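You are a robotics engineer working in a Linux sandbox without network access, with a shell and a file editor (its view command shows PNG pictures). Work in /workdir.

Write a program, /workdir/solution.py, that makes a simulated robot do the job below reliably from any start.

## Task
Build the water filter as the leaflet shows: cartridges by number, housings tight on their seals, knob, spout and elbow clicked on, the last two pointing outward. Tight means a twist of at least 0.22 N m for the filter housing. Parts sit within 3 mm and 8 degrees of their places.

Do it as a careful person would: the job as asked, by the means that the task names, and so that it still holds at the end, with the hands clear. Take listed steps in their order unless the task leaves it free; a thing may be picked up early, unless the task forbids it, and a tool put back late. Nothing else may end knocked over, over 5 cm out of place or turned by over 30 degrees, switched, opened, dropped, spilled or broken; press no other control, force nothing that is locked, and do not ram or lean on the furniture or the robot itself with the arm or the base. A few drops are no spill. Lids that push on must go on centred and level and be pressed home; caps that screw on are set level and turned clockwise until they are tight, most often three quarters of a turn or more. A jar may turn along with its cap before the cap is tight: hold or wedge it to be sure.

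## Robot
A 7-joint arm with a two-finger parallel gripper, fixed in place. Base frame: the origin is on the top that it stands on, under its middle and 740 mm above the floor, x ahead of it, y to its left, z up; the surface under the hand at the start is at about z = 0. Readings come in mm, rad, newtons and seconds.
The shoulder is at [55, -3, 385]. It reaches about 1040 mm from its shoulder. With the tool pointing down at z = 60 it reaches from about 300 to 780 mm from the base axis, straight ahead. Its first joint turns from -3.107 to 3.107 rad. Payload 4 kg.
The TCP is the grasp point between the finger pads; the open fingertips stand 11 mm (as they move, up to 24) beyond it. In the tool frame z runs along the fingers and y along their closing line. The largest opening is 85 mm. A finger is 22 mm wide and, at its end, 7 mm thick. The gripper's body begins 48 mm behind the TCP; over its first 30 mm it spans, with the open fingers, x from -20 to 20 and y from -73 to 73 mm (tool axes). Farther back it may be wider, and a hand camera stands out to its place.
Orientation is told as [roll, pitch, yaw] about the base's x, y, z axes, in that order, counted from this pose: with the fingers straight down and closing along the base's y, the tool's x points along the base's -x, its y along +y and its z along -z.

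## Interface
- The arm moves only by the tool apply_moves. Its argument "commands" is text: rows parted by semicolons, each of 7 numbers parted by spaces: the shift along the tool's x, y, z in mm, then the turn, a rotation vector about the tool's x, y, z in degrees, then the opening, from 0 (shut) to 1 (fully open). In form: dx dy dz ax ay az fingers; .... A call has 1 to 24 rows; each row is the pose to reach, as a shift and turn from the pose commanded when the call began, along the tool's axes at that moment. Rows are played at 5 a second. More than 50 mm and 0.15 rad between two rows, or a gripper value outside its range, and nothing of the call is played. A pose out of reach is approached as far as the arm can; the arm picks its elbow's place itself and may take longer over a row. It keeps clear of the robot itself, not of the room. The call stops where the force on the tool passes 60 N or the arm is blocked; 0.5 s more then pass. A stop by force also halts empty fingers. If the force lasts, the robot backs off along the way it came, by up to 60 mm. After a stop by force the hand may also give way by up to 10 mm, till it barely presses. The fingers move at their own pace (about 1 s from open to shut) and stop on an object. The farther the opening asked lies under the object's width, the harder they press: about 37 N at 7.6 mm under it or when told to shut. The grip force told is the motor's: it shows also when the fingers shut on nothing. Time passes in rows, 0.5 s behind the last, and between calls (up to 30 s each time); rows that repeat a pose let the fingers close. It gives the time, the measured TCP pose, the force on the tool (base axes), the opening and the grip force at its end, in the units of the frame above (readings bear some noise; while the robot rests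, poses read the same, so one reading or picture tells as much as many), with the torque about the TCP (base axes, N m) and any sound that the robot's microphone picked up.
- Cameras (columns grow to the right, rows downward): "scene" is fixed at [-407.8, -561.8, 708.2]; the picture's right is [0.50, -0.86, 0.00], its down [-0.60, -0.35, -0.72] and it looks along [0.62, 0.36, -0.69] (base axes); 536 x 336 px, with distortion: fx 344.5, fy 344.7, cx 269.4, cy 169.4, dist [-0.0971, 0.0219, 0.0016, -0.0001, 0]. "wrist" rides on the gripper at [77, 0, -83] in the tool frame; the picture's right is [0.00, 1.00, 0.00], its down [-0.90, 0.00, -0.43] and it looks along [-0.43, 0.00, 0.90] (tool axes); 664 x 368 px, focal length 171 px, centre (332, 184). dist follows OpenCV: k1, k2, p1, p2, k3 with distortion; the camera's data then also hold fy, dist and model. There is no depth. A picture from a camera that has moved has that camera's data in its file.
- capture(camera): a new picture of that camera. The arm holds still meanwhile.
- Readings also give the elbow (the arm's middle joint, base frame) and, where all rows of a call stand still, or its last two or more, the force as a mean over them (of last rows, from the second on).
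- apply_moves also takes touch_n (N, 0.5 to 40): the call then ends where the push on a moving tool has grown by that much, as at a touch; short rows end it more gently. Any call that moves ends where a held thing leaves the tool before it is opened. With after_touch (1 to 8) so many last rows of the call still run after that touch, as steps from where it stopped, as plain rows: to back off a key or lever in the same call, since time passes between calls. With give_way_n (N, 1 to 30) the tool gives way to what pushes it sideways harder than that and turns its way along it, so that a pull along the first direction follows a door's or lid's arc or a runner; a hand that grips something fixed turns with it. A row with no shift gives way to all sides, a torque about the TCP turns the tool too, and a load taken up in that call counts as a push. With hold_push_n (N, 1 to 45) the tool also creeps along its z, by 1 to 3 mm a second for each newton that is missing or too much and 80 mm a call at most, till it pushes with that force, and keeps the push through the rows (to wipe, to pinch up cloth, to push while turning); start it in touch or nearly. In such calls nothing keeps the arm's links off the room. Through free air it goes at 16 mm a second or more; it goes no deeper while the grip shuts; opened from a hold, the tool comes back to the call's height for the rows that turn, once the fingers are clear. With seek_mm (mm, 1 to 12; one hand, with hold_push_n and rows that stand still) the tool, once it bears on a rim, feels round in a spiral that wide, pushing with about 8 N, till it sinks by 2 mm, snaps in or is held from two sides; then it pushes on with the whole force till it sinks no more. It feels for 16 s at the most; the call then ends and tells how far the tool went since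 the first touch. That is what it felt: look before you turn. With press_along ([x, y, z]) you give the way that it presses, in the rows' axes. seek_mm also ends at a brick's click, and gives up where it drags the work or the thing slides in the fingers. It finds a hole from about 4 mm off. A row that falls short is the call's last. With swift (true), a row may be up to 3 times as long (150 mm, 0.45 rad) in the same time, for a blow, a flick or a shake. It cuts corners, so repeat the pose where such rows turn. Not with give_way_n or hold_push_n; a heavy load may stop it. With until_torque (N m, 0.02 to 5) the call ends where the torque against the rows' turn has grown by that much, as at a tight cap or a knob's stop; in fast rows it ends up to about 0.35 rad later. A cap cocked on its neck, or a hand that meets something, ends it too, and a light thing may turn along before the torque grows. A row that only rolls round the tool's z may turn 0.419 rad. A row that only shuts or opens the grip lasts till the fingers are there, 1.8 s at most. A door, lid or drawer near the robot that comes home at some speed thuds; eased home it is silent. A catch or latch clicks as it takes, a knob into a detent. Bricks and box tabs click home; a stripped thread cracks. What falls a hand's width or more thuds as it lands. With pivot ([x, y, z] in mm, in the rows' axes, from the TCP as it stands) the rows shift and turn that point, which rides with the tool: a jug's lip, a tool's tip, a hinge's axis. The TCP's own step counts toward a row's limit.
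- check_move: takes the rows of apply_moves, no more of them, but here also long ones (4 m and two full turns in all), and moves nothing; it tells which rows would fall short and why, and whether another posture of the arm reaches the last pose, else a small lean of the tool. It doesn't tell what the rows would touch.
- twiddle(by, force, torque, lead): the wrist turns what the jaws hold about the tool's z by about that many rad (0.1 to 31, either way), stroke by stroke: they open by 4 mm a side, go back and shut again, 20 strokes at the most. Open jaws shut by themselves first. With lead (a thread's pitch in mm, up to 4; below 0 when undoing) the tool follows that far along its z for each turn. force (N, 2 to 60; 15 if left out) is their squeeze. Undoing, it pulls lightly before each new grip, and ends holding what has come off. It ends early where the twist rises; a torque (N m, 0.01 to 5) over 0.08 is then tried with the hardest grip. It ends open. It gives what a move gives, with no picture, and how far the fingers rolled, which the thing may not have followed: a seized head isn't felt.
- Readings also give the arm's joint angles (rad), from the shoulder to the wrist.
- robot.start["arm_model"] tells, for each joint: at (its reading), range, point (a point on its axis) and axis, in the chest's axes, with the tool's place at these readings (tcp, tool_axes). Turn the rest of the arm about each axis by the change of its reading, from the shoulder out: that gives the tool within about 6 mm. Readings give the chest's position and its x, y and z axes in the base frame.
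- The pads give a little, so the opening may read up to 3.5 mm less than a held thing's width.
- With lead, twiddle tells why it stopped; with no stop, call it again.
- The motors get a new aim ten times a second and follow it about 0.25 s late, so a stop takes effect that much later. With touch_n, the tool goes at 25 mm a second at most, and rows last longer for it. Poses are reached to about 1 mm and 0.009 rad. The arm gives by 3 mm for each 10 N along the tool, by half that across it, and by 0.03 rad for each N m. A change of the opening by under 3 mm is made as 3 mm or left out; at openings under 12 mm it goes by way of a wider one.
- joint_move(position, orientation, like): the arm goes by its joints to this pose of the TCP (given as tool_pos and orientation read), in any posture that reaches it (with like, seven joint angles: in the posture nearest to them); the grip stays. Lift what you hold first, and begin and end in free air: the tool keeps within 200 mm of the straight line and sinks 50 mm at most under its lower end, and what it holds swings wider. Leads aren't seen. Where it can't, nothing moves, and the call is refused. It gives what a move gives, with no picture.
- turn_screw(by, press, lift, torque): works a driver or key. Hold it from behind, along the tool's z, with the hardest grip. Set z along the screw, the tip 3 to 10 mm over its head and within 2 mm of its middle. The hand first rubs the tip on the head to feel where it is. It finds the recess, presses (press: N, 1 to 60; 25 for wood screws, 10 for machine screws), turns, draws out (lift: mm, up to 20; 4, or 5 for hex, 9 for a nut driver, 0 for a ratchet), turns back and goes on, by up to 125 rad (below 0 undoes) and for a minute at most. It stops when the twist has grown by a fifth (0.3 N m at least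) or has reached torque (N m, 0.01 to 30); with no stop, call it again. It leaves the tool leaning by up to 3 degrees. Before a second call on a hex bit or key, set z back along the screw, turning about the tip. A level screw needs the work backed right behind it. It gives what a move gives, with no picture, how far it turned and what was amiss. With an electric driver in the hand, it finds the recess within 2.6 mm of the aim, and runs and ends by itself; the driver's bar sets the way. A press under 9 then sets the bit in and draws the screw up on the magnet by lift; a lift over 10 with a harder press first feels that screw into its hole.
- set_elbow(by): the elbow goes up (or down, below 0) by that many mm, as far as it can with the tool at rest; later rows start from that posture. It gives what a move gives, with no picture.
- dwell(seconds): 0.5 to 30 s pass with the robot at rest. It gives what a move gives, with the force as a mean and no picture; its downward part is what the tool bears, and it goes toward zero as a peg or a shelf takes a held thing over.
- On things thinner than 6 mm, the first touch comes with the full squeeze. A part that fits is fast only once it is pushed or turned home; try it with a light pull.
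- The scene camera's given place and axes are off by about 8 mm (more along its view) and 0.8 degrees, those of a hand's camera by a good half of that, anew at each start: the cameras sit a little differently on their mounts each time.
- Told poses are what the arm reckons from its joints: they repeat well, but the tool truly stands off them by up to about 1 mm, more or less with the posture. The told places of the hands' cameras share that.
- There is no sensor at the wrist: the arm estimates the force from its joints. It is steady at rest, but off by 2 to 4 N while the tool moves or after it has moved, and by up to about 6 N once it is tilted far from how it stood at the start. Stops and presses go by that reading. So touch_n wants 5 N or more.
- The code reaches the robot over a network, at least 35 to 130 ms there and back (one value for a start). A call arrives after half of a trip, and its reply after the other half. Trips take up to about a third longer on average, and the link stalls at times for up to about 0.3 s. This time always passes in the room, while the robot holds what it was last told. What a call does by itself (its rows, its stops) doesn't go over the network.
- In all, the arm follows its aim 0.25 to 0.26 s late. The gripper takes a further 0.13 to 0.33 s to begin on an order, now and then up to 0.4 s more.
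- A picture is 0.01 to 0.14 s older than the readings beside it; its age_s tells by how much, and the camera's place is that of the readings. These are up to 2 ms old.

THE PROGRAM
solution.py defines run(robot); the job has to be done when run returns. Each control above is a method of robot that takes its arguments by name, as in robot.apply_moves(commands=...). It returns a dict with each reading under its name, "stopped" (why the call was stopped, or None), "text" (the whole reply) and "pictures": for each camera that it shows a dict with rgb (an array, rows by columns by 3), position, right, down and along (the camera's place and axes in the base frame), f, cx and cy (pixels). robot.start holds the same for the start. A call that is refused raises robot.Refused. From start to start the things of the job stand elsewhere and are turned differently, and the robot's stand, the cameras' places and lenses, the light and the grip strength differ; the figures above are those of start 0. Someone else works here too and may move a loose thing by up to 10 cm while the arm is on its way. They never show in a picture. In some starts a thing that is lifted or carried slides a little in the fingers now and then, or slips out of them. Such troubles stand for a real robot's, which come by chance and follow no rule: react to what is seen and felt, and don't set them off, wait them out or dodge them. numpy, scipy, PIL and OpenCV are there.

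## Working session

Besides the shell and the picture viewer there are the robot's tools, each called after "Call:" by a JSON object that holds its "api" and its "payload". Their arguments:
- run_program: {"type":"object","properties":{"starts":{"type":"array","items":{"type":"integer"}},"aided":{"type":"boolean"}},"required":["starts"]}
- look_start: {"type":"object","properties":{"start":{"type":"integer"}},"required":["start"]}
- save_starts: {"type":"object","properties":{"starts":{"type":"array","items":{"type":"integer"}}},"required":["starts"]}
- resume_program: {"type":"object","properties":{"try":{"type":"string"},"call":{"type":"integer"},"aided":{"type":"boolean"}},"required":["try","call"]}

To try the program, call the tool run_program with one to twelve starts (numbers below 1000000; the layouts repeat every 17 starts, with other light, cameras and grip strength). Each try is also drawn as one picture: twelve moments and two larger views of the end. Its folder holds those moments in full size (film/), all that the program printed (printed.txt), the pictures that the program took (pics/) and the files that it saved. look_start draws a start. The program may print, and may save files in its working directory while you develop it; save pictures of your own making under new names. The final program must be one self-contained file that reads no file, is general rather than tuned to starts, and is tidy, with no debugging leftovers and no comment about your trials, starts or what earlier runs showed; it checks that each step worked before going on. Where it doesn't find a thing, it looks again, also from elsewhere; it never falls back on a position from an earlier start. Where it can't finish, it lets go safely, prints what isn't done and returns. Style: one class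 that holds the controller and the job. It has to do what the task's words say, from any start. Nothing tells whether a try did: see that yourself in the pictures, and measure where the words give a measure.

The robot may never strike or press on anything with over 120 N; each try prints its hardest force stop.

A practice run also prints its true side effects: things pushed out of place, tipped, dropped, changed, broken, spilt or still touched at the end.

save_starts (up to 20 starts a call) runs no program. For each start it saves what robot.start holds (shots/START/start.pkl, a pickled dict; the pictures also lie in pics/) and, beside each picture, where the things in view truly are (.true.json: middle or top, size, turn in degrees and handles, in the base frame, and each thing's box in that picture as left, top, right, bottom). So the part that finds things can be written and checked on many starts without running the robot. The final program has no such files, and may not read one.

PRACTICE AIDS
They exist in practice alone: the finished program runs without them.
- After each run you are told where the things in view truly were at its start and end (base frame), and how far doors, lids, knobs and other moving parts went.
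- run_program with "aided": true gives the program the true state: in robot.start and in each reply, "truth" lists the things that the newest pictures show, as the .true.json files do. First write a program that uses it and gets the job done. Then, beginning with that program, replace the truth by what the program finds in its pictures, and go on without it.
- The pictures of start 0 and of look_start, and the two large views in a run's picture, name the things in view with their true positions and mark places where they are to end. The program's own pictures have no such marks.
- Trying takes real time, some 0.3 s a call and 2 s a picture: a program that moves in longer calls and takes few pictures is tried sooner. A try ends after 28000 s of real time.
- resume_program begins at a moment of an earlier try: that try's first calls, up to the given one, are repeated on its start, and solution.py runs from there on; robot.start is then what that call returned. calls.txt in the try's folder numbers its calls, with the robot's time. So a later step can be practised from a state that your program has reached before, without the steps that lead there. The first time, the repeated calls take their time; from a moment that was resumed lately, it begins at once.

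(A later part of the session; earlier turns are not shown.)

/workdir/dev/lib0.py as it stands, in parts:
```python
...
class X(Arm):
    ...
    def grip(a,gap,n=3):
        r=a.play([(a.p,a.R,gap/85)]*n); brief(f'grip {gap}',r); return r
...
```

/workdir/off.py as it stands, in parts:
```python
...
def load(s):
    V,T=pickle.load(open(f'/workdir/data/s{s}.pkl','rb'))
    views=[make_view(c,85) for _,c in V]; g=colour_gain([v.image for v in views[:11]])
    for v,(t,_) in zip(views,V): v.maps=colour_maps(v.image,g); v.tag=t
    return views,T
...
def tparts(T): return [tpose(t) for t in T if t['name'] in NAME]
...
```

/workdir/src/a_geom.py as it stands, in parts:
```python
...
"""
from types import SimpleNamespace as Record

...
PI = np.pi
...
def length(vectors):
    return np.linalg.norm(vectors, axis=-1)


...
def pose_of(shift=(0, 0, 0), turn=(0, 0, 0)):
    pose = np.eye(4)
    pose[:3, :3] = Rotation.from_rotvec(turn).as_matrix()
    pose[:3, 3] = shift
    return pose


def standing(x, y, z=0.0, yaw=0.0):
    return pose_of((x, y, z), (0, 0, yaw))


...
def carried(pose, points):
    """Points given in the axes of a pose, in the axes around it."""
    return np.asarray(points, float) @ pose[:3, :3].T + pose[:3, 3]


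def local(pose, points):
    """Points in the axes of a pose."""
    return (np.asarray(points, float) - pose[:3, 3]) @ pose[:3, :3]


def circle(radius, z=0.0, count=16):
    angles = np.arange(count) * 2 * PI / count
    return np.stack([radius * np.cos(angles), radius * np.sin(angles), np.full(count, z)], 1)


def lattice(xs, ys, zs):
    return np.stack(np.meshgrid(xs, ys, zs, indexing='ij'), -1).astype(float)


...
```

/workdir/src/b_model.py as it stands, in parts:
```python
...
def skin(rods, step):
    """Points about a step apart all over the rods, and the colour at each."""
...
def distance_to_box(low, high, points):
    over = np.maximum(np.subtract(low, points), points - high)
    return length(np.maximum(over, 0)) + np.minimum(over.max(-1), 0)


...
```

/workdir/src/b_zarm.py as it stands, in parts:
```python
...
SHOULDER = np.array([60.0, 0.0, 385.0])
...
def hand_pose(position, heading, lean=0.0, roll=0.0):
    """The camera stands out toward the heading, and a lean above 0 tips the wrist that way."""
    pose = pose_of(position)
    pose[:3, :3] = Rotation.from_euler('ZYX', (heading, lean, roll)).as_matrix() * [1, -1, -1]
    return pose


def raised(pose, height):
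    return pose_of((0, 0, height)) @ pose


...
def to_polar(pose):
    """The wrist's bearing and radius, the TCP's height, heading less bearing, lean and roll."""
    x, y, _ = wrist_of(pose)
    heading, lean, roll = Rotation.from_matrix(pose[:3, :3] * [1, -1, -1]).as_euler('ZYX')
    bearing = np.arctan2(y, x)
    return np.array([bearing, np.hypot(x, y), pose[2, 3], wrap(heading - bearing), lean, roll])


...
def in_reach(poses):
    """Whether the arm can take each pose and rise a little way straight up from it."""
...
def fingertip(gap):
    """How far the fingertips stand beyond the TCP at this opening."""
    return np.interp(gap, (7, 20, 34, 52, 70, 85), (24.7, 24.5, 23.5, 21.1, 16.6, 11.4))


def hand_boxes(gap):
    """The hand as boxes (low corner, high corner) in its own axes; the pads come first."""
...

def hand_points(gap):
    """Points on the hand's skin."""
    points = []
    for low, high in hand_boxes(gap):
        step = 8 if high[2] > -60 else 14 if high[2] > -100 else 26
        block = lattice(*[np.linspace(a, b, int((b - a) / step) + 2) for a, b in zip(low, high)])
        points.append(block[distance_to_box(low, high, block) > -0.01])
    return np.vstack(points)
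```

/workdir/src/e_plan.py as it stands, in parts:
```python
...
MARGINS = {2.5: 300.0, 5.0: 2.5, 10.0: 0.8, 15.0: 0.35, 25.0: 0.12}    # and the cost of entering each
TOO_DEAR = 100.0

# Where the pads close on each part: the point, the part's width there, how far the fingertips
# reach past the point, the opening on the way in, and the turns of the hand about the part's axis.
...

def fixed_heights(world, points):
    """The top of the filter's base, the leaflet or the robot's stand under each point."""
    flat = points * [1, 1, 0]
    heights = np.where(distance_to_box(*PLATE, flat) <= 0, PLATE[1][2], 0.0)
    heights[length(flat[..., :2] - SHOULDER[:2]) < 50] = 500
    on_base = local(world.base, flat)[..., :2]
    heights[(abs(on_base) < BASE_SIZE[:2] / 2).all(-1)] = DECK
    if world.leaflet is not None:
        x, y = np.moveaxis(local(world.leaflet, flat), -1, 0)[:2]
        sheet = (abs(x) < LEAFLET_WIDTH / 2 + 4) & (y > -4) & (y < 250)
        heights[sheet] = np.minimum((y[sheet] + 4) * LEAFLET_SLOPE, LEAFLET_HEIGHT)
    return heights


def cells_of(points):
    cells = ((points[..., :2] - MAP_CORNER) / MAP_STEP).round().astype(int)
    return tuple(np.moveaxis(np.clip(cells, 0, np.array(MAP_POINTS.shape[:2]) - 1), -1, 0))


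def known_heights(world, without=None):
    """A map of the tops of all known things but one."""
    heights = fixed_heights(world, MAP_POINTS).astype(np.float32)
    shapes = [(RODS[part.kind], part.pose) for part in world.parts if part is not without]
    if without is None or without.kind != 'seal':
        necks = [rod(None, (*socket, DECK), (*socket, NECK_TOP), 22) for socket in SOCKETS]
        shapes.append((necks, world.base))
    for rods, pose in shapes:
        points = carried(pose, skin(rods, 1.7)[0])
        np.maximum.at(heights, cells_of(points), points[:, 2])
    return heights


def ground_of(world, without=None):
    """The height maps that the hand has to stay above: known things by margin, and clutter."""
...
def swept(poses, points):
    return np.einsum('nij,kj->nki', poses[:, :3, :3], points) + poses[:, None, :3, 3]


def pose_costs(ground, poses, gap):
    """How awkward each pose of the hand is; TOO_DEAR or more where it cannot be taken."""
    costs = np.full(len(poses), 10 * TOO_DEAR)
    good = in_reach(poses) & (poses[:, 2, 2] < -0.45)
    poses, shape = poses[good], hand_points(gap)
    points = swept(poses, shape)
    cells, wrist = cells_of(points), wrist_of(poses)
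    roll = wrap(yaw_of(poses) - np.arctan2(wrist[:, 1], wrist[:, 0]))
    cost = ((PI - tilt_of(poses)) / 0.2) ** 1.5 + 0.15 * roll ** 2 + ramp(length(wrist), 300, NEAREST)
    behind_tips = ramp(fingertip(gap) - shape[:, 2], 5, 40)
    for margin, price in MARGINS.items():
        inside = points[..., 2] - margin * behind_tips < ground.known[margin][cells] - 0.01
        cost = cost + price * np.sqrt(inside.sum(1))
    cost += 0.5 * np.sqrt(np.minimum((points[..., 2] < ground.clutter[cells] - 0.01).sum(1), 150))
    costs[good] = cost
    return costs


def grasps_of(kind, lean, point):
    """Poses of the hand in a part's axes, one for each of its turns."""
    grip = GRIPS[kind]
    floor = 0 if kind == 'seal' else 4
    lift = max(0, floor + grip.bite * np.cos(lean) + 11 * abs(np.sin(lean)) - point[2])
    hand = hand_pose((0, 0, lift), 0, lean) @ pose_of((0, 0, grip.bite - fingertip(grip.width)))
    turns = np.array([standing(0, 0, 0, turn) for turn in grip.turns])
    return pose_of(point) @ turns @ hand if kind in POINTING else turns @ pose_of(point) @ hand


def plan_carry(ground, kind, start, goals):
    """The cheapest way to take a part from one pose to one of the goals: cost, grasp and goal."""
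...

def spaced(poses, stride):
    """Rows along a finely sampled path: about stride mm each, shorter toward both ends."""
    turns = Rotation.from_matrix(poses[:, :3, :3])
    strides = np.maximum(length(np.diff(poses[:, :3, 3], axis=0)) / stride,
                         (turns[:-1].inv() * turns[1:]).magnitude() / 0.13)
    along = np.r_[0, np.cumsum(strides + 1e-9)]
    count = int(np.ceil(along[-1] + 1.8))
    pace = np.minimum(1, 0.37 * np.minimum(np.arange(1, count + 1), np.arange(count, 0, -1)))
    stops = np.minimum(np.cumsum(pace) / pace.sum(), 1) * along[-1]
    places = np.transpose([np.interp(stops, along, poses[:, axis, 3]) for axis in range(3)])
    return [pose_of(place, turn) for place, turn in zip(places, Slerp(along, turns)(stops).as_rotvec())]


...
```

```bash
cd /workdir && cat off.py dev/e8.py t9.py out.sh; cat lay.txt | head -40
```

```text
import glob,pickle,sys,time
VERB=[1]
def DBG(*a):
    if VERB[0]: print('   ',*[np.round(x,2) if not isinstance(x,str) else x for x in a])
for f in sorted(glob.glob('/workdir/src/*.py')): exec(compile(open(f).read(),f,'exec'))
np.set_printoptions(precision=2,suppress=True,linewidth=220)
STARTS=[0,18]+list(range(2,17))
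def load(s):
    V,T=pickle.load(open(f'/workdir/data/s{s}.pkl','rb'))
    views=[make_view(c,85) for _,c in V]; g=colour_gain([v.image for v in views[:11]])
    for v,(t,_) in zip(views,V): v.maps=colour_maps(v.image,g); v.tag=t
    return views,T
def tiles(ims,n):
    ims=list(ims)
    while len(ims)%n: ims.append(ims[0]*0)
    return np.vstack([np.hstack(ims[i:i+n]) for i in range(0,len(ims),n)])
def loadc(s):
    V,T=load(s); m,q=pickle.load(open('/workdir/data/cal.pkl','rb'))[s]
    for v in V: mounted(v,m)
    return V,T,q
COL=dict(wood=(20,60,110),white=(255,255,255),blue=(255,80,0),green=(0,255,0),red=(0,0,255),black=(160,0,160))
def comp(M): return np.clip(sum(m[...,None]*np.array(c) for m,c in zip(M,COL.values())),0,255).astype(np.uint8)
NAME={'filter housing':'housing','mineral cartridge':'mineral','sediment cartridge':'sediment','carbon cartridge':'carbon','housing seal':'seal','flow knob':'knob','inlet elbow':'elbow','gooseneck spout':'spout'}
def tpose(t):
    k=NAME[t['name']]; p=standing(*t['centre'][:2],t['foot_top_z'][0],np.radians(t['yaw']))
    return k,(p@standing(8.5,0,0,PI) if k=='elbow' else p@standing(-19.5,0) if k=='spout' else p)
def tparts(T): return [tpose(t) for t in T if t['name'] in NAME]
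def crop(v,k,pose,size=300,draw=True):
    P=np.vstack([carried(pose,e+circle(r.radius,0,24)[:,:2]@r.sides) for r in RODS[k] for e in (r.start,r.end)]); uv=project(v,P)
    c=(uv.max(0)+uv.min(0))/2; s=size/((uv.max(0)-uv.min(0)).max()*1.15+8)
    M=np.array([[s,0,size/2-s*c[0]],[0,s,size/2-s*c[1]]]); im=cv2.warpAffine(np.ascontiguousarray(v.image[:,:,::-1]),M,(size,size),flags=cv2.INTER_CUBIC)
    if draw:
        for p in (uv-c)*s+size/2: cv2.circle(im,(int(round(p[0])),int(round(p[1]))),1,(0,255,255),-1)
    return im
import sys, pickle, numpy as np
from scipy.spatial.transform import Rotation
SH=np.array([60.,0,385.])
def hand(q):
    T=np.eye(4); T[:3,3]=q[:3]; T[:3,:3]=Rotation.from_euler('ZY',q[3:5]).as_matrix()*[1,-1,-1]; return T
def wrap(a): return (a+np.pi)%(2*np.pi)-np.pi
def clamp(q):
    q=np.array(q,float); w=hand(q)@[0,0,-309.5,1]; d=w[:3]-SH; r=np.hypot(*d[:2])
    r2=np.clip(r,max(200,np.sqrt(max(250**2-d[2]**2,0))),np.sqrt(722**2-d[2]**2)); q[:2]+=d[:2]*(r2/r-1); return q
def pol(q):
    az=np.arctan2(q[1],q[0]-60); return np.array([az,np.hypot(q[0]-60,q[1]),q[2],wrap(q[3]-az),q[4]])
def car(c): return np.array([60+c[1]*np.cos(c[0]),c[1]*np.sin(c[0]),c[2],c[3]+c[0],c[4]])
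class A:
    def __init__(s,r):
        s.r=r; s.last=r.start; s.at=s.meas(); s.q=np.array([*s.at[:3,3],np.arctan2(s.at[1,0],s.at[0,0]),0]); s.V=[]; s.truth={}
    def meas(s):
        T=np.eye(4); T[:3,3]=s.last['tool_pos']; T[:3,:3]=Rotation.from_euler('xyz',s.last['orientation']).as_matrix()*[-1,1,-1]; return T
    def go(s,q):
        a,b=pol(s.q),pol(q); P=np.array([clamp(car(a+(b-a)*t)) for t in np.linspace(0,1,60)])
        d=np.diff(P,axis=0); c=np.r_[0,np.cumsum(np.maximum(np.linalg.norm(d[:,:3],axis=1)/45,np.linalg.norm(d[:,3:],axis=1)/.135))]
        n=int(np.ceil(c[-1]+1.5)); v=np.minimum(1,np.minimum(np.arange(1,n+1),np.arange(n,0,-1))*.4); u=np.cumsum(v)/v.sum()*c[-1]
        Q=np.array([np.interp(u,c,P[:,k]) for k in range(5)]).T
        for i in range(0,n,24):
            rows=[]
            for x in Q[i:i+24]:
                D=np.linalg.inv(s.at)@hand(x); rows.append(' '.join('%.3f'%v for v in (*D[:3,3],*Rotation.from_matrix(D[:3,:3]).as_rotvec(degrees=True),1)))
            s.last=s.r.apply_moves(commands=';'.join(rows)); s.at=hand(x)
            if s.last['stopped'] or 'out of reach' in s.last['text']: print(s.last['text']); s.at=s.meas()
        s.q=Q[-1]; E=np.linalg.inv(hand(s.q))@s.meas()
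        print('go',s.q.round(2),'err',E[:3,3].round(1),Rotation.from_matrix(E[:3,:3]).as_rotvec().round(3),s.last['joint angles'],s.last['force'],s.last['time_s'])
    def cap(s,tag):
        r=s.r.capture(camera='wrist'); c=r['pictures']['wrist']; s.V.append((tag,c))
        print('   cam',(np.linalg.inv(s.at)@[*c['position'],1])[:3].round(1))
        for t in r['truth']: s.truth[(t['name'],*t['centre'])]=t
def run(robot):
    sys.stdout=open('o.txt','w',buffering=1)
    a=A(robot); Z=340
    for t in robot.start['truth']: a.truth[(t['name'],*t['centre'])]=t
    print(robot.start['joint angles'],pol(a.q))
    a.go([*a.q[:2],Z,*a.q[3:]])
    for az in np.radians(np.linspace(-105,70,6)): a.go(car([az,390,Z,0,0])); a.cap('A')
    for az in np.radians(np.linspace(50,-120,5)): a.go(car([az,270,Z,2.3,0])); a.cap('B')
    b=[t for t in a.truth.values() if t['name']=='water filter base'][0]; y=np.radians(b['yaw']); R=np.array([[np.cos(y),-np.sin(y)],[np.sin(y),np.cos(y)]])
    for e in [(200,-170),(370,-130),(370,110),(200,140),(0,130),(-200,140),(-400,130),(-400,-100),(-220,-170)]:
        e=R@e+b['centre'][:2]; az=np.arctan2(e[1],e[0]-60); r=np.hypot(e[0]-60,e[1])
        if r<300 or min(np.linalg.norm(c['position'][:2]-e) for _,c in a.V)<90: continue
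        a.go(car([az,r-60,Z,0,-.2])); a.cap('C')
    az=np.arctan2(b['centre'][1],b['centre'][0]-60)
    for psi,z in ((-2.4,200),(-.8,165),(.8,200),(2.4,165)):
        h=az+psi; e=np.array(b['centre'][:2])-30*np.array([np.cos(h),np.sin(h)])
        if psi<-2: a.go([*e,Z,h,0])
        a.go([*e,z,h,0]); a.cap('D')
    pickle.dump((a.V,list(a.truth.values())),open('survey.pkl','wb'))
exec(open('off.py').read())
ims=[];W={}
for s in STARTS:
    V,T=load(s); VERB[0]=1; search_base(V[:6]); V,T,q=loadc(s); t0=time.time()
    w=Record(base=q,leaflet=search_leaflet(V,q),parts=[]); VERB[0]=0
    l=[t for t in T if t['name']=='leaflet'][0]; tl=standing(*l['centre'][:2],0,np.radians(l['yaw']))@standing(0,-96.5)
    for k in RODS: find_parts(V,w,k,3 if k in('seal','housing') else 1,[standing(0,0,16*(k=='seal'))])
    w.clutter=find_clutter(V,w); W[s]=w
    P=tparts(T); print(s,'leaf',local(tl,w.leaflet[:3,3]),len(w.parts),max(min(length(p.pose[:2,3]-tp[:2,3]) for k,tp in P if k==p.kind) for p in w.parts).round(1),'t',round(time.time()-t0,1))
    h=known_heights(w); im=np.dstack([h*.8+40*(h>0),h*.8+40*(h>0),np.maximum(h,w.clutter)*.8+40*(h+w.clutter>0)]); ims.append(cv2.resize(np.clip(im,0,255).astype(np.uint8)[::-1,::-1],None,fx=.5,fy=.5))
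cv2.imwrite('v/a.png',tiles(ims,5)); pickle.dump(W,open('data/worlds.pkl','wb'))
d=$(ls -d runs/* | tail -1); echo $d $(date +%H:%M); cat $d/o.txt | cut -c1-${1:-260}
--- 0 base [110.0, -240.0, 34.0] -130.0 robot in base [-113. -239.]
  water filter base    [ 110. -240.   34.] [340.0, 110.0, 68.0] -130.0 0 r=264 rel [0. 0.] {}
  housing seal         [ 247. -303.   19.] [55.0, 55.0, 5.0] -142.0 0 r=390 rel [-40. 145.] {}
  sediment cartridge   [ 339. -265.   50.] [35.0, 35.0, 100.0] -129.0 0 r=430 rel [-128.  191.] {}
  housing seal         [ 176. -358.   19.] [55.0, 55.0, 5.0] -142.0 0 r=398 rel [ 48. 126.] {}
  carbon cartridge     [256. -44.  50.] [35.0, 35.0, 100.0] 142.0 0 r=259 rel [-244.  -14.] {}
  housing seal         [ 105. -413.   19.] [55.0, 55.0, 5.0] -142.0 0 r=426 rel [136. 107.] {}
  mineral cartridge    [ 369. -216.   50.] [35.0, 35.0, 100.0] 47.0 0 r=427 rel [-185.  183.] {}
  filter housing       [-155. -346.   58.] [56.0, 56.0, 115.0] -48.0 0 r=379 rel [ 252. -135.] {}
  filter housing       [ -21. -470.   58.] [56.0, 56.0, 115.0] -131.0 0 r=470 rel [260.  47.] {}
  filter housing       [  52. -528.   58.] [56.0, 56.0, 115.0] -102.0 0 r=530 rel [258. 141.] {}
  gooseneck spout      [ -95. -432.   65.] [73.0, 34.0, 130.0] 36.0 0 r=442 rel [279. -34.] {}
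  inlet elbow          [399. -18.  18.] [43.0, 26.0, 36.0] 4.0 0 r=399 rel [-356.   79.] {}
  flow knob            [ 305. -192.   13.] [28.0, 28.0, 26.0] -85.0 0 r=360 rel [-162.  119.] {}
  leaflet              [ 280. -525.  133.] [420.0, 193.0, 265.0] -134.0 0 r=595 rel [109. 313.] {}
  seal rest            [ 176. -358.    8.] [250.0, 44.0, 16.0] -142.0 0 r=398 rel [ 48. 126.] {}
--- 1 base [436.0, -77.0, 34.0] -49.0 robot in base [-344. -279.]
  water filter base    [436. -77.  34.] [340.0, 110.0, 68.0] -49.0 0 r=442 rel [0. 0.] {}
  housing seal         [473.  58.  19.] [55.0, 55.0, 5.0] -46.0 0 r=476 rel [-78. 116.] {}
  sediment cartridge   [328. 183.  50.] [35.0, 35.0, 100.0] -75.0 0 r=375 rel [-267.   89.] {}
  housing seal         [535.  -7.  19.] [55.0, 55.0, 5.0] -46.0 0 r=535 rel [ 12. 121.] {}
  carbon cartridge     [238.  28.  50.] [35.0, 35.0, 100.0] 37.0 0 r=239 rel [-209.  -81.] {}
  housing seal         [598. -72.  19.] [55.0, 55.0, 5.0] -46.0 0 r=602 rel [103. 126.] {}
  mineral cartridge    [402. 153.  50.] [35.0, 35.0, 100.0] 132.0 0 r=430 rel [-196.  125.] {}
  filter housing       [ 441. -307.   58.] [56.0, 56.0, 115.0] -142.0 0 r=537 rel [ 177. -147.] {}
  filter housing       [ 653. -259.   58.] [56.0, 56.0, 115.0] -44.0 0 r=702 rel [280.  44.] {}
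  filter housing       [ 742. -153.   58.] [56.0, 56.0, 115.0] -17.0 0 r=757 rel [258. 181.] {}
  gooseneck spout      [ 529. -436.   65.] [73.0, 34.0, 130.0] -152.0 0 r=685 rel [ 332. -165.] {}
  inlet elbow          [154. 224.  18.] [43.0, 26.0, 36.0] 155.0 0 r=271 rel [-412.  -15.] {}
  flow knob            [371. 231.  13.] [28.0, 28.0, 26.0] -34.0 0 r=437 rel [-275.  153.] {}
  seal rest            [535.  -7.   8.] [250.0, 44.0, 16.0] -46.0 0 r=535 rel [ 12. 121.] {}
  leaflet              [667. 147. 133.] [420.0, 193.0, 265.0] -45.0 0 r=683 rel [-18. 321.] {}
--- 2 base [357.0, -251.0, 34.0] -174.0 robot in base [ 329. -287.]
  water filter base    [ 357. -251.   34.] [340.0, 110.0, 68.0] -174.0 0 r=436 rel [0. 0.] {}
  housing seal         [ 478. -395.   19.] [55.0, 55.0, 5.0] 174.0 0 r=620 rel [-105.  156.] {}
  sediment cartridge   [ 608. -287.   50.] [35.0, 35.0, 100.0] -55.0 0 r=672 rel [-246.   62.] {}
  housing seal         [ 388. -386.   19.] [55.0, 55.0, 5.0] 174.0 0 r=547 rel [-17. 138.] {}
  carbon cartridge     [ 602. -105.   50.] [35.0, 35.0, 100.0] -133.0 0 r=611 rel [-259. -120.] {}
  housing seal         [ 299. -377.   19.] [55.0, 55.0, 5.0] 174.0 0 r=481 rel [ 71. 119.] {}
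  mineral cartridge    [ 608. -353.   50.] [35.0, 35.0, 100.0] -113.0 0 r=703 rel [-239.  128.] {}
```

View /workdir/start0/pics/000_scene.png

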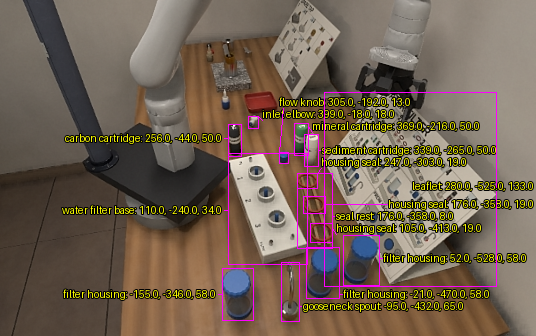

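```bash
cd /workdir && cat dev/lib0.py; for f in dev/e5.py dev/e6.py dev/e7.py; do echo "## $f"; cat $f | cut -c1-220; done; ls runs/011_start1 runs/011_start1/* | head -40; head -5 runs/011_start1/calls.txt | cut -c1-200
```

```text
import numpy as np, cv2, pickle, time
from scipy.spatial.transform import Rotation as Rot
R0=np.diag([-1.,1.,-1.])
def rz(a): return Rot.from_rotvec([0,0,a]).as_matrix()
def down(yaw): return rz(yaw)@R0
CAM_P=np.array([77.,0,-83.]); CAM_R=np.array([[0,1,0],[-0.9032,0,-0.4291],[-0.4291,0,0.9032]]).T
class Arm:
    def __init__(s,robot):
        s.r=robot; s.last=robot.start; s.sync(); s.g=min(1,robot.start['finger_gap']/85); s.log=[]
    def meas(s):
        return np.array(s.last['tool_pos'],float), Rot.from_euler('xyz',s.last['orientation']).as_matrix()@R0
    def sync(s): s.p,s.R=s.meas()
    def rows(s,poses):
        out=[]
        for p,R,g in poses:
            d=s.R.T@(np.asarray(p)-s.p); a=np.degrees(Rot.from_matrix(s.R.T@R).as_rotvec())
            out.append(' '.join('%.3f'%v for v in (*d,*a,g)))
        return '; '.join(out)
    def play(s,poses,**k):
        s.last=s.r.apply_moves(commands=s.rows(poses),**k)
        s.p,s.R,s.g=np.array(poses[-1][0],float),poses[-1][1],poses[-1][2]
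        if s.last['stopped'] or 'out of reach' in s.last['text']:
            s.sync()
        return s.last
    def line(s,p,R=None,g=None,step=40,astep=0.14,**k):
        p=np.asarray(p,float); R=s.R if R is None else R; g=s.g if g is None else g
        rv=Rot.from_matrix(s.R.T@R).as_rotvec()
        n=int(max(1,np.ceil(np.linalg.norm(p-s.p)/step),np.ceil(np.linalg.norm(rv)/astep)))
        poses=[(s.p+(p-s.p)*i/n,s.R@Rot.from_rotvec(rv*i/n).as_matrix(),g) for i in range(1,n+1)]
        for i in range(0,n,20):
            r=s.play(poses[i:i+20],**k)
            if r['stopped']: break
        return s.last
    def jm(s,p,R,like=None):
        o=Rot.from_matrix(R@R0.T).as_euler('xyz')
        k={} if like is None else {'like':[float(x) for x in like]}
        s.last=s.r.joint_move(position=[float(x) for x in p],orientation=[float(x) for x in o],**k)
        s.p,s.R=np.array(p,float),R
        return s.last
    def cap(s,tag,cam='wrist'):
        r=s.r.capture(camera=cam); s.log.append((tag,r)); return r
    def dump(s,name='log.pkl'): pickle.dump(s.log,open(name,'wb'))
def cam_pose(eye,target,up=(0,0,1),flip=False):
    z=np.asarray(target,float)-eye; z/=np.linalg.norm(z)
    x=np.cross(z,up); x/=np.linalg.norm(x); y=np.cross(z,x)
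    if flip: x,y=-x,-y
    R=np.array([x,y,z]).T@CAM_R.T
    R=Rot.from_matrix(R).as_matrix()
    return eye-R@CAM_P,R
def tip(gap):
    s=np.sin(np.radians(-5.3))+gap/2/57.15
    return 11+57.15*(np.sqrt(1-s*s)-np.cos(np.radians(40.6)))*13/13.75
def brief(tag,r):
    skip=('text','truth','pictures','chest position','chest axes','elbow','joint angles',"joints allow a turn about the tool's z of")
    print(tag,' '.join(f'{k}={v}' for k,v in r.items() if k not in skip and v is not None))
class X(Arm):
    def go(a,p,yaw,g=None,zs=260):
        az=np.arctan2(p[1],p[0]-60); j7=(yaw-az)%(2*np.pi)-np.pi
        a.line([a.p[0],a.p[1],max(a.p[2],zs)])
        a.jm([p[0],p[1],max(p[2],zs)],down(yaw),like=[az,.5,0,1.6,0,1,j7])
        return a.line(p,g=g)
    def grip(a,gap,n=3):
        r=a.play([(a.p,a.R,gap/85)]*n); brief(f'grip {gap}',r); return r
    def z(a,z,tag='z',**k):
        r=a.line([a.p[0],a.p[1],z],**k); brief(f'{tag} {z:.1f}',r); return r
    def truth(a,tag,names):
        r=a.cap(tag); print(tag,[(t['name'],t['centre'],t['size'],t['yaw'],t['tilt'],t['foot_top_z']) for t in r['truth'] if any(n in t['name'] for n in names)]); return r
def brief(tag,r):
    skip=('text','truth','pictures','chest position','chest axes','elbow','joint angles',"joints allow a turn about the tool's z of",'time_s','orientation','mean force','tool_pos','force','moment','finger_gap','finger_force')
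    f=lambda v:' '.join('%g'%x for x in v)
    print(tag,'| p',f(r['tool_pos']),'yaw %.2f'%r['orientation'][2],'F',f(r['force']),'M',f(r['moment']),'g',r['finger_gap'],r['finger_force'],' '.join(f'{k}={v}' for k,v in r.items() if k not in skip and v is not None))
def near(a,tag,name,p=None):
    r=a.cap(tag); p=a.p if p is None else p
    T=[t for t in r['truth'] if name in t['name']]
    if T:
        t=min(T,key=lambda t:np.linalg.norm(np.array(t['centre'][:2])-p[:2])); print('   ',tag,name,t['centre'],'yaw',t['yaw'],'tilt',t['tilt'],t['foot_top_z']); return t
    print('   ',tag,'not seen')
X.near=near
def pad(): pass
## dev/e5.py
def run(robot):
    a=X(robot)
    bc=np.array([436.3,-76.7,0]); by=np.radians(-48.5); Rb=rz(by)
    name='filter housing'; n=bc+Rb@[85,8,0]
    done=False
    for k in range(3):
        a.go([n[0],n[1],200],np.radians(-30),g=75/85,zs=200); a.z(165); a.grip(0); a.z(162)
        for i in range(22):
            r=a.line(a.p-[0,0,.12],rz(-0.25)@a.R,astep=0.13)
            if i%4==0 or abs(r['moment'][2])>0.12 or 'sound' in r['text']: brief('turn %d'%i,r)
            if abs(r['moment'][2])>0.45: done=True; break
        a.near('turned',name); a.near('turned','base')
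        a.grip(75); a.z(220); a.near('after',name)
        if done: break
    def press(name,z0,zs):
        for z in zs:
            r=a.z(z+z0,step=2)
            if r['force'][2]>33: break
        a.near('down',name)
    name='flow knob'
    a.go([371,231,130],np.radians(-100),g=45/85,zs=200); a.z(32,step=20); a.grip(0); a.z(230); a.near('lift',name)
    n=bc+Rb@[146,-26.5,0]
    a.go([n[0],n[1],200],by+np.pi,zs=230); a.z(32+60,step=5,touch_n=8); a.near('over',name)
    press(name,32,(55,52,49,46,44,42,40,38,36,34,32,30,28))
    a.grip(40); a.z(200); a.near('after',name)
    name='gooseneck spout'; sy=np.radians(-152); f=np.array([529,-436,0])+rz(sy)@[-19.5,0,0]
    g=f+rz(sy)@[5,0,0]
    a.go([g[0],g[1],170],sy+np.pi,g=40/85,zs=200); a.z(115,step=20); a.grip(0); a.near('grip',name); a.z(220); a.near('lift',name)
    n=bc+Rb@[146+5,26,0]
    a.line([n[0],n[1],220],down(by+np.pi),step=20); a.z(115+60,step=5,touch_n=8); a.near('over',name)
    press(name,115,(55,52,49,46,44,42,40,38,36,34,32,30,28))
    a.grip(30); a.z(230); a.near('after',name); a.near('after','base')
    a.dump(); pad()
## dev/e6.py
import sys
def run(robot):
    sys.stdout=open('o.txt','w',buffering=1)
    a=X(robot); a.g=0
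    bc=np.array([436.3,-76.7,0]); by=np.radians(-48.5); Rb=rz(by)
    name='filter housing'; n=bc+Rb@[85,8,0]
    a.p[2]=161; a.z(167)
    for k in range(4):
        t=time.time(); r=robot.twiddle(by=5,force=15,torque=0.35,lead=3); a.last=r; brief('tw %.1f %.1f'%(r['time_s'],time.time()-t),r); a.near('turned',name); a.near('turned','base')
    a.sync(); a.grip(75); a.z(220)
    name='flow knob'
    a.go([371,231,130],np.radians(-100),g=45/85,zs=200); a.z(36,step=20); a.grip(0); a.z(230); a.near('lift',name)
    n=bc+Rb@[146,-26.5,0]
    a.go([n[0],n[1],200],by+np.pi,zs=230); a.z(36+60,step=5,touch_n=8); a.near('over',name)
    a.z(36+49,step=3); a.grip(36); a.near('open',name); a.z(105); a.grip(0); a.near('open',name)
    for z in (70,68,66,64,62,60,58,56):
        r=a.z(z+24.7,step=2)
    a.z(130); a.near('after',name); a.near('after','base')
    a.dump(); pad()
## dev/e7.py
import sys
def run(robot):
    sys.stdout=open('o.txt','w',buffering=1)
    a=X(robot); c=robot.start['pictures']['scene']
    cp=np.array(c['position']); al=np.array(c['along']); dn=np.array(c['down']); rt=np.array(c['right'])
    a.line(a.p+[0,0,60])
    z=np.array([0,0,-1.])
    for yaw,gap in ((0.1,85),(np.pi/2,85),(np.pi/2,10),(np.pi,10)):
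        R=down(yaw)
        p=np.array([510,-480,450.])
        a.go(p,yaw,g=gap/85,zs=400); a.grip(gap); a.cap('s','scene'); a.cap('w')
    a.dump()
runs/011_start1/calls.txt
runs/011_start1/film.png
runs/011_start1/o.txt
runs/011_start1/printed.txt
runs/011_start1/solution.py

runs/011_start1:
calls.txt
film
film.png
o.txt
pics
printed.txt
solution.py

runs/011_start1/film:
00_0s.png
01_0s.png
02_0s.png
03_0s.png
04_0s.png
05_0s.png
06_2s.png
07_2s.png
08_2s.png
09_2s.png
10_2s.png
11_2s.png

runs/011_start1/pics:
000_scene.json
000_scene.png
000_wrist.json
000_wrist.png
1 1.0 s apply_moves
2 1.7 s apply_moves
```

```bash
cd /workdir && cat > t10.py <<'E'
exec(open('off.py').read())
W=pickle.load(open('data/worlds.pkl','rb'))
for s,w in W.items():
    if s==14:
        V,T=load(s); w.parts.append(Record(kind='spout',pose=[p for k,p in tparts(T) if k=='spout'][0],seat=None))
    t0=time.time(); out=[]
    for kind,seat in STEPS:
        best=None
        for p in [p for p in w.parts if p.kind==kind and p.seat is None]:
            g=ground_of(w,p); pl=plan_carry(g,kind,p.pose,[raised(w.base@seat,dict(seal=18,housing=6,knob=5,elbow=5).get(kind,0))])
            if best is None or pl.cost<best[0].cost: best=(pl,p)
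        pl,p=best
        if pl.cost<np.inf: out.append('%s %.1f/%d'%(kind[:4],pl.cost,np.degrees(to_polar(p.pose@pl.grasp)[4])))
        else: out.append(kind[:4]+' INF')
        p.pose=w.base@seat; p.seat=seat
    print(s,' '.join(out),'t',round(time.time()-t0,1))
E
python t10.py
```

```text
0 seal 8.0/6 seal 0.7/0 seal 0.0/0 sedi 1.9/5 carb 2.8/12 mine 0.0/0 hous 1.5/5 hous 0.7/0 hous 0.0/0 knob 1.6/6 elbo 1000.0/0 spou 1.7/0 t 4.2
18 seal 0.0/0 seal 0.0/0 seal 0.0/0 sedi 0.0/0 carb 4.4/18 mine 0.0/0 hous 0.0/0 hous 0.0/0 hous 0.0/0 knob 1.8/6 elbo 456.0/-49 spou 1.3/0 t 3.0
2 seal 0.0/0 seal 0.0/0 seal 0.2/0 sedi 0.1/0 carb 0.0/0 mine 0.0/0 hous 0.0/0 hous 1.0/0 hous 4.4/18 knob 3.2/6 elbo 1002.1/12 spou INF t 3.6
3 seal 0.6/0 seal 0.5/0 seal 0.6/0 sedi 0.1/0 carb 3.0/12 mine 0.0/0 hous 0.0/0 hous 0.1/0 hous 0.8/-5 knob 1.8/6 elbo 16.5/-41 spou 7.4/0 t 4.0
4 seal 0.0/0 seal 0.0/0 seal 0.0/0 sedi 0.0/0 carb 3.0/12 mine 0.0/0 hous 0.0/0 hous 0.0/0 hous 0.0/0 knob 1.8/6 elbo 1704.8/5 spou 0.9/0 t 3.0
5 seal 0.1/0 seal 0.0/0 seal 0.1/0 sedi 0.3/0 carb 4.7/18 mine 0.0/0 hous 0.1/0 hous 0.0/0 hous 0.1/0 knob 2.1/6 elbo 534.6/0 spou 1.4/0 t 3.0
6 seal 1.1/0 seal 0.8/0 seal 0.7/0 sedi 1.1/6 carb 6.5/23 mine 1.0/0 hous 0.7/0 hous 0.2/0 hous 0.0/0 knob 1.9/5 elbo 5.5/12 spou 1.1/0 t 4.4
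7 seal 0.0/0 seal 0.0/0 seal 0.4/0 sedi 0.0/0 carb 0.0/0 mine 0.6/0 hous 0.0/0 hous 0.9/0 hous 6.9/23 knob 19.1/-41 elbo 9.9/29 spou 8.4/18 t 3.2
8 seal 0.9/0 seal 0.1/0 seal 0.2/0 sedi 1.8/5 carb 4.3/18 mine 0.3/0 hous 0.8/0 hous 0.0/0 hous 0.0/0 knob 1.6/6 elbo INF spou 2.2/0 t 3.6
9 seal 0.0/0 seal 0.0/0 seal 0.2/0 sedi 0.0/0 carb 0.0/0 mine 1.3/-5 hous 0.0/0 hous 0.6/0 hous 4.5/18 knob 10.4/29 elbo 3.2/12 spou 3.7/-5 t 3.4
10 seal 0.0/0 seal 0.0/0 seal 0.2/0 sedi 0.1/0 carb 0.0/0 mine 0.3/0 hous 0.0/0 hous 0.0/0 hous 4.5/18 knob 21.3/-50 elbo 3.8/11 spou 4.6/11 t 3.1
11 seal 1.0/0 seal 0.7/0 seal 0.1/0 sedi 1.3/6 carb 3.1/12 mine 0.0/0 hous 0.9/0 hous 0.6/0 hous 0.4/0 knob 1.8/6 elbo 3.9/12 spou 1.5/0 t 3.9
12 seal 0.0/0 seal 0.0/0 seal 0.0/0 sedi 0.0/0 carb 0.0/0 mine 0.0/0 hous 0.0/0 hous 0.5/0 hous 4.5/18 knob 12.1/-29 elbo 1002.3/18 spou 6.6/18 t 2.9
13 seal 0.0/0 seal 0.0/0 seal 0.4/0 sedi 0.5/0 carb 1.3/5 mine 0.2/0 hous 0.0/0 hous 0.0/0 hous 4.0/-17 knob 1.7/5 elbo INF spou 1.4/0 t 2.9
14 seal 0.2/0 seal 0.3/0 seal 0.3/0 sedi 0.0/0 carb 0.0/0 mine 0.0/0 hous 0.0/0 hous 2.9/12 hous 3.2/12 knob 3.3/6 elbo 3.1/12 spou INF t 3.1
15 seal 0.0/0 seal 0.0/0 seal 0.2/0 sedi 0.1/0 carb 0.0/0 mine 0.0/0 hous 0.0/0 hous 0.6/0 hous 4.6/18 knob 10.9/30 elbo 871.5/-5 spou 8.7/18 t 3.1
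16 seal 1.3/0 seal 1.0/0 seal 0.3/0 sedi 2.1/5 carb 0.9/0 mine 0.1/0 hous 1.0/0 hous 0.7/0 hous 2.8/12 knob 1.7/5 elbo 4.3/12 spou 1.2/0 t 3.8
```

```bash
cd /workdir && python - <<'E'
s=open('src/e_plan.py').read()
a=s.index("# Where the pads close"); b=s.index("def fixed_heights")
s=s[:a]+'''DETOUR = 7.0                            # the cost of setting a part down to take it anew
ALL_ROUND = np.array([standing(0, 0, 0, turn) for turn in np.arange(36) * PI / 18])

# Where the pads may close on each part, best first: the point, the part's width there,
# how far the fingertips reach past the point, and the opening on the way in.
CARTRIDGE_GRIPS = [((0, 0, 86), 34, 19, 52), ((0, 0, 78), 34, 6, 52)]
GRIPS = dict(
    sediment=CARTRIDGE_GRIPS, carbon=CARTRIDGE_GRIPS, mineral=CARTRIDGE_GRIPS,
    seal=[((0, 24.6, 2), 6, 2, 18), ((0, -24.6, 2), 6, 2, 18)],
    housing=[((0, 0, 106), 55, 13, 70)],
    knob=[((0, 0, 16), 28, 11, 42), ((0, 0, 18), 28, 7, 42)],
    elbow=[((0, 0, 22), 26, 14, 40)],
    spout=[((3, 0, 106), 8, 19, 28), ((0, 0, 62), 8, 10, 28), ((0, 0, 19), 33, 7, 48)])


'''+s[b:]
s=s.replace("TOO_DEAR = 100.0\n\nDETOUR","TOO_DEAR = 100.0\nDETOUR")
s=s.replace('''        shapes.append((necks, world.base))
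''','''        shapes.append((necks, world.base))
        heights = np.maximum(heights, 3)
''')
a=s.index("def grasps_of"); b=s.index("def spaced")
s=s[:a]+'''@cache
def grasps_of(kind):
    """For each grip and lean: the hand's poses all round a part, in its axes, and their prices."""
    points = skin(RODS[kind], 4)[0]
    shadow = np.vstack([points * [1, 1, share] for share in (1, 0.8, 0.6, 0.4)])
    leans = (0, 3, 6, 9, 12) if kind == 'seal' else (0, 6, 12, 18, 24, 30, 36, 42, 50)
    rings = []
    for rank, (point, width, bite, gap) in enumerate(GRIPS[kind]):
        for lean in np.radians(sorted({side * lean for lean in leans for side in (-1, 1)}, key=abs)):
            hand = hand_pose((0, 0, 0), 0, lean) @ pose_of((0, 0, bite - fingertip(width)))
            prices = np.full(len(ALL_ROUND), 30 * abs(lean) if kind == 'seal' else float(rank))
            if kind in POINTING:
                poses = pose_of(point) @ ALL_ROUND @ hand
                inside = swept(np.linalg.inv(poses), shadow)
                for box in hand_boxes(width):
                    prices[distance_to_box(*box, inside).min(1) < -0.5] = np.inf
            else:
                poses = ALL_ROUND @ pose_of(point) @ raised(hand, 11 * abs(lean) * (kind == 'seal'))
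            rings.append(Record(poses=poses, prices=prices, point=point, width=width, gap=gap))
    return rings


def grasp_costs(ground, kind, pose):
    """The cost of each grasp, by ring and turn, of a part at this pose."""
    return np.array([ring.prices + pose_costs(ground, pose @ ring.poses, ring.gap)
                     for ring in grasps_of(kind)])


def cheapest(costs, count=1):
    return list(zip(*np.unravel_index(np.argsort(costs, None)[:count], costs.shape)))


def free_spots(world, ground, part):
    """Places to set a part down: clear of things, amid where the parts first stood, near it."""
    spots = carried(world.base, lattice(np.arange(-440, 441, 40), np.arange(-200, 201, 40), [0]))
    spots = np.vstack([part.pose[:3, 3] * [1, 1, 0], spots.reshape(-1, 3)])
    tops = np.maximum(ground.known[25.0], ground.clutter)
    clear = tops[cells_of(spots[:, None] + circle(28))].max(1) < 5
    amid = [cv2.pointPolygonTest(world.field, tuple(spot[:2]), True) > -5 for spot in spots]
    spots = spots[clear & amid]
    remote = np.maximum(abs(length(spots[:, :2] - SHOULDER[:2]) - 450) - 110, 0)
    return spots[np.argsort(length(spots - part.pose[:3, 3]) + 4 * remote)[:12]]


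def plan_carry(world, part, goal):
    """The cheapest grasp to take a part to its goal or, as a first stage, to a free spot."""
    ground, rings = ground_of(world, part), grasps_of(part.kind)
    picks, puts = grasp_costs(ground, part.kind, part.pose), 2 * grasp_costs(ground, part.kind, goal)
    totals = picks + (puts if part.kind in POINTING else puts.min(1, keepdims=True))
    (i, j), = cheapest(totals)
    turn = ALL_ROUND[0 if part.kind in POINTING else puts[i].argmin() - j]
    plan = Record(part=part, cost=totals[i, j], grip=rings[i], grasp=rings[i].poses[j], turn=turn,
                  spot=None)
    spots = free_spots(world, ground, part)
    if plan.cost > DETOUR + picks.min() + puts.min() and part.kind != 'seal' and len(spots):
        stages = np.vstack([pose_of(spot) @ ALL_ROUND[::3] for spot in spots])

        def stage_costs(costs, i, j):
            return costs[i, j] + pose_costs(ground, stages @ rings[i].poses[j], rings[i].gap)

        onward = np.min([stage_costs(puts, i, j) for i, j in cheapest(puts, 4)], 0)
        for i, j in cheapest(picks, 6):
            costs = DETOUR + stage_costs(picks, i, j) + onward + np.linspace(0, 1, len(stages))
            if costs.min() < plan.cost:
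                plan = Record(part=part, cost=costs.min(), grip=rings[i], grasp=rings[i].poses[j],
                              spot=stages[costs.argmin()])
    return plan


'''+s[b:]
s=s.replace('''    good = in_reach(poses) & (poses[:, 2, 2] < -0.45)
''','''    good = in_reach(poses) & (poses[:, 2, 2] < -0.45)
''')
open('src/e_plan.py','w').write(s)
s=open('src/a_geom.py').read()
s=s.replace("from types import","from functools import cache\nfrom types import")
open('src/a_geom.py','w').write(s)
s=open('src/b_zarm.py').read()
s=s.replace("def hand_points","@cache\ndef hand_points")
open('src/b_zarm.py','w').write(s)
E
cat > t10.py <<'E'
exec(open('off.py').read())
W=pickle.load(open('data/worlds.pkl','rb'))
for s,w in W.items():
    if s==14:
        V,T=load(s); w.parts.append(Record(kind='spout',pose=[p for k,p in tparts(T) if k=='spout'][0],seat=None))
    w.field=cv2.convexHull(np.float32([p.pose[:2,3] for p in w.parts]))
    t0=time.time(); out=[]
    for kind,seat in STEPS:
      for it in range(3):
        pl=min([plan_carry(w,p,raised(w.base@seat,dict(seal=18,housing=6).get(kind,0))) for p in w.parts if p.kind==kind and p.seat is None],key=lambda p:p.cost); p=pl.part
        if pl.cost>2.5: out.append('%s %.0f/%.0f@%d%s'%(kind[:4],pl.cost,np.degrees(to_polar(p.pose@pl.grasp)[4]),pl.grip.point[2],'' if pl.spot is None else '>%d'%length(pl.spot[:3,3]-p.pose[:3,3])))
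        if pl.spot is None: break
        p.pose=pl.spot
      p.pose=w.base@seat; p.seat=seat
    print(s,' '.join(out),'t',round(time.time()-t0,1))
E
python t10.py; python -c "
import pickle;d=pickle.load(open('/workdir/shots/0/start.pkl','rb'));print([j['range'] for j in d['arm_model']['joints']] if 'joints' in d['arm_model'] else d['arm_model'])"; df -h /workdir | tail -1; ls runs/013_start3/pics | head -8
```

```text
0 seal 12/6@2 sedi 3/6@86 carb 4/12@86 hous 3/6@106 knob 3/6@16 elbo 18/0@22>0 elbo 11/18@22 t 16.2
18 carb 6/18@86 knob 3/6@16 elbo 23/18@22>194 elbo 8/12@22 t 8.5
2 hous 6/18@106 knob 6/6@16 elbo 15/-12@22>185 elbo 5/12@22 spou 29/36@19>225 t 9.2
3 carb 4/12@86 knob 3/6@16 elbo 19/18@22>194 elbo 7/12@22 spou 8/0@106 t 8.0
4 carb 4/12@86 knob 3/6@16 elbo 1862/6@22>122 elbo 1853/-6@22 t 8.5
5 carb 7/18@86 knob 4/12@16 elbo 15/0@22>97 elbo 7/12@22 t 8.4
6 carb 10/24@86 knob 4/6@16 elbo 9/12@22 t 7.5
7 hous 10/24@106 knob 33/-42@18 elbo 9/12@22 spou 13/18@106 t 7.5
8 sedi 3/6@86 carb 6/18@86 knob 3/6@16 elbo 1016/42@22 spou 3/0@106 t 7.3
9 hous 7/18@106 knob 17/24@18 elbo 5/12@22 spou 5/-6@106 t 7.2
10 hous 6/18@106 knob 36/-50@18 elbo 6/12@22 spou 8/12@106 t 7.7
11 carb 4/12@86 knob 4/6@16 elbo 7/12@22 spou 3/0@106 t 6.9
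12 hous 7/18@106 knob 22/30@18 elbo 15/-12@22>290 elbo 6/12@22 spou 10/18@106 t 8.0
13 hous 6/-18@106 knob 3/6@16 elbo 2640/42@22>201 elbo 1749/-6@22 t 8.2
14 hous 4/12@106 hous 4/12@106 knob 7/6@16 elbo 5/12@22 spou 341/42@19>236 t 8.4
15 hous 7/18@106 knob 19/30@18 elbo 13/-6@22>167 elbo 5/12@22 spou 14/18@106>186 t 9.2
16 sedi 3/6@86 hous 4/12@106 knob 3/6@16 elbo 7/12@22 t 7.3
{'at': [-1.07442, 0.56758, 0.04102, 1.47149, -0.02409, 1.102, -2.02022], 'range': [[-3.05433, 3.05433], [-2.19911, 2.19911], [-3.05433, 3.05433], [0.03491, 2.53073], [-3.05433, 3.05433], [-2.04204, 2.04204], [-3.05433, 3.05433]], 'point': [[60.0, 0.0, -128.3], [55.3, -2.6, 0.0], [103.5, -105.1, 177.4], [163.1, -201.7, 354.7], [249.8, -366.3, 260.5], [291.1, -451.3, 212.8], [291.3, -451.4, 45.3]], 'axis': [[0.0, 0.0, 1.0], [0.8793, 0.4762, 0.0], [-0.256, 0.4727, -0.8432], [0.8951, 0.4454, -0.0221], [-0.3887, 0.8035, 0.4509], [0.9001, 0.4357, -0.0005], [0.0001, 0.0011, 1.0]], 'slides': [False, False, False, False, False, False, False], 'tcp': [291.3, -451.6, -96.7], 'tool_axes': [[-1.0, -0.0014, 0.0001], [-0.0014, 1.0, -0.0011], [-0.0001, -0.0011, -1.0]]}
/dev/vda        252G  2.3G   79G   3% /
000_scene.json
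000_scene.png
000_wrist.json
000_wrist.png
004_wrist.json
004_wrist.png
006_wrist.json
006_wrist.png
```

```bash
cd /workdir && python - <<'E'
s=open('src/e_plan.py').read()
s=s.replace("elbow=[((0, 0, 22), 26, 14, 40)],","elbow=[((0, 0, 22), 26, 14, 40), ((8.5, 0, 26), 43, 8, 54)],")
s=s.replace('''                for box in hand_boxes(width):
                    prices[distance_to_box(*box, inside).min(1) < -0.5] = np.inf
''','''                gaps = np.array([distance_to_box(*box, inside).min(1) for box in hand_boxes(width)])
                prices[(gaps.min(0) < -0.5) | (gaps[:2].max(0) > 0.6)] = np.inf
''')
s=s.replace("points = skin(RODS[kind], 4)[0]\n    shadow","points = skin(RODS[kind], 3)[0]\n    shadow")
open('src/e_plan.py','w').write(s)
E
cat > t11.py <<'E'
exec(open('off.py').read())
W=pickle.load(open('data/worlds.pkl','rb'))
t0=time.time()
for k in POINTING:
    for r in grasps_of(k)[::4]: print(k,r.point,round(np.degrees(to_polar(r.poses[0])[4])),np.flatnonzero(r.prices<1e9)*10 if (r.prices<1e9).sum()<12 else (r.prices<1e9).sum())
print(time.time()-t0)
for s,w in W.items():
    w.parts=[Record(kind=k,pose=w.base@seat,seat=seat) for k,seat in STEPS[:9]]; out=[]
    for k,seat in STEPS[9:]:
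        p=Record(kind=k,pose=w.base@seat,seat=seat); g=ground_of(w,p); c=grasp_costs(g,k,p.pose); (i,j),=cheapest(c); r=grasps_of(k)[i]; q=to_polar(p.pose@r.poses[j])
        out.append('%s r%d c%.1f lean%.0f turn%d w%d psi%.1f'%(k,length(p.pose[:2,3]-SHOULDER[:2]),c[i,j],np.degrees(q[4]),j*10,r.width,q[3])); w.parts.append(p)
    print(s,local(w.base,SHOULDER)[:2].round(),' | '.join(out))
E
python t11.py
```

```text
elbow (0, 0, 22) 0 [  0  10  20 160 170 180 190 200 340 350]
elbow (0, 0, 22) -12 [  0  10  20 160 170 180 190 200 340 350]
elbow (0, 0, 22) 24 [  0  10  20 170 180 190 340 350]
elbow (0, 0, 22) -36 [  0  10 170 180 190 350]
elbow (0, 0, 22) 50 [  0  10 170 180 190 350]
elbow (8.5, 0, 26) 12 [ 90 270]
elbow (8.5, 0, 26) -24 [ 90 270]
elbow (8.5, 0, 26) 36 [ 90 270]
elbow (8.5, 0, 26) -50 [ 90 270]
spout (3, 0, 106) 0 [  0 180]
spout (3, 0, 106) -12 [  0 180]
spout (3, 0, 106) 24 [  0 180]
spout (3, 0, 106) -36 [  0 180]
spout (3, 0, 106) 50 [  0 180]
spout (0, 0, 62) 12 []
spout (0, 0, 62) -24 [0]
spout (0, 0, 62) 36 [170 180 190]
spout (0, 0, 62) -50 [  0  10 350]
spout (0, 0, 19) -6 []
spout (0, 0, 19) 18 []
spout (0, 0, 19) 30 17
spout (0, 0, 19) -42 19
21.269587755203247
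0 [-152. -193.] knob r340 c1.3 lean12 turn330 w28 psi-0.9 | elbow r200 c4.3 lean18 turn340 w26 psi0.9 | spout r369 c0.7 lean0 turn0 w8 psi-0.6
18 [-307. -231.] knob r496 c1.3 lean12 turn330 w28 psi-0.8 | elbow r288 c3.4 lean12 turn350 w26 psi1.8 | spout r520 c0.8 lean0 turn0 w8 psi-0.5
2 [ 268. -281.] knob r281 c3.0 lean6 turn340 w28 psi-2.3 | elbow r504 c2.1 lean12 turn0 w26 psi0.5 | spout r330 c0.9 lean0 turn180 w8 psi1.2
3 [-351. -267.] knob r551 c1.3 lean12 turn330 w28 psi-0.9 | elbow r343 c2.7 lean12 turn0 w26 psi2.0 | spout r576 c0.7 lean0 turn0 w8 psi-0.5
4 [-335. -149.] knob r496 c1.3 lean12 turn330 w28 psi-0.7 | elbow r246 c926.1 lean-6 turn0 w26 psi2.5 | spout r511 c0.6 lean0 turn0 w8 psi-0.3
5 [-184. -257.] knob r402 c1.3 lean12 turn330 w28 psi-1.0 | elbow r267 c2.8 lean18 turn350 w26 psi1.2 | spout r434 c0.7 lean0 turn0 w8 psi-0.7
6 [-121. -240.] knob r341 c1.4 lean12 turn340 w28 psi-0.9 | elbow r249 c2.7 lean18 turn350 w26 psi1.0 | spout r376 c0.7 lean0 turn0 w8 psi-0.8
7 [ 305. -140.] knob r194 c11.4 lean50 turn30 w28 psi-0.8 | elbow r474 c2.2 lean12 turn0 w26 psi0.3 | spout r229 c2.3 lean6 turn180 w8 psi0.7
8 [-242. -178.] knob r415 c1.3 lean12 turn330 w28 psi-0.8 | elbow r208 c8.2 lean42 turn350 w26 psi0.9 | spout r437 c0.6 lean0 turn0 w8 psi-0.5
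9 [ 243. -229.] knob r224 c6.1 lean30 turn20 w28 psi-1.0 | elbow r455 c2.1 lean12 turn0 w26 psi0.5 | spout r273 c1.3 lean0 turn180 w8 psi1.2
10 [ 326. -133.] knob r208 c11.5 lean50 turn40 w28 psi-0.8 | elbow r491 c1.9 lean12 turn0 w26 psi0.3 | spout r239 c1.7 lean0 turn180 w8 psi0.7
11 [ -98. -229.] knob r316 c1.4 lean12 turn330 w28 psi-1.0 | elbow r241 c2.6 lean18 turn350 w26 psi0.9 | spout r352 c0.7 lean0 turn0 w8 psi-0.8
12 [ 343. -206.] knob r265 c7.5 lean30 turn30 w28 psi-1.3 | elbow r533 c2.3 lean12 turn0 w26 psi0.4 | spout r304 c0.8 lean0 turn180 w8 psi0.9
13 [-344. -131.] knob r500 c1.3 lean12 turn340 w28 psi-0.5 | elbow r242 c874.3 lean-6 turn0 w26 psi2.6 | spout r514 c0.6 lean0 turn0 w8 psi-0.3
14 [ 267. -286.] knob r285 c2.9 lean12 turn350 w28 psi-2.0 | elbow r506 c2.0 lean12 turn0 w26 psi0.6 | spout r334 c0.8 lean0 turn180 w8 psi1.2
15 [ 278. -225.] knob r238 c6.4 lean30 turn20 w28 psi-1.1 | elbow r483 c2.2 lean12 turn0 w26 psi0.4 | spout r284 c0.9 lean0 turn180 w8 psi1.1
16 [ -89. -226.] knob r307 c1.4 lean12 turn330 w28 psi-1.0 | elbow r240 c2.6 lean18 turn350 w26 psi0.8 | spout r344 c0.9 lean0 turn0 w8 psi-0.8
```

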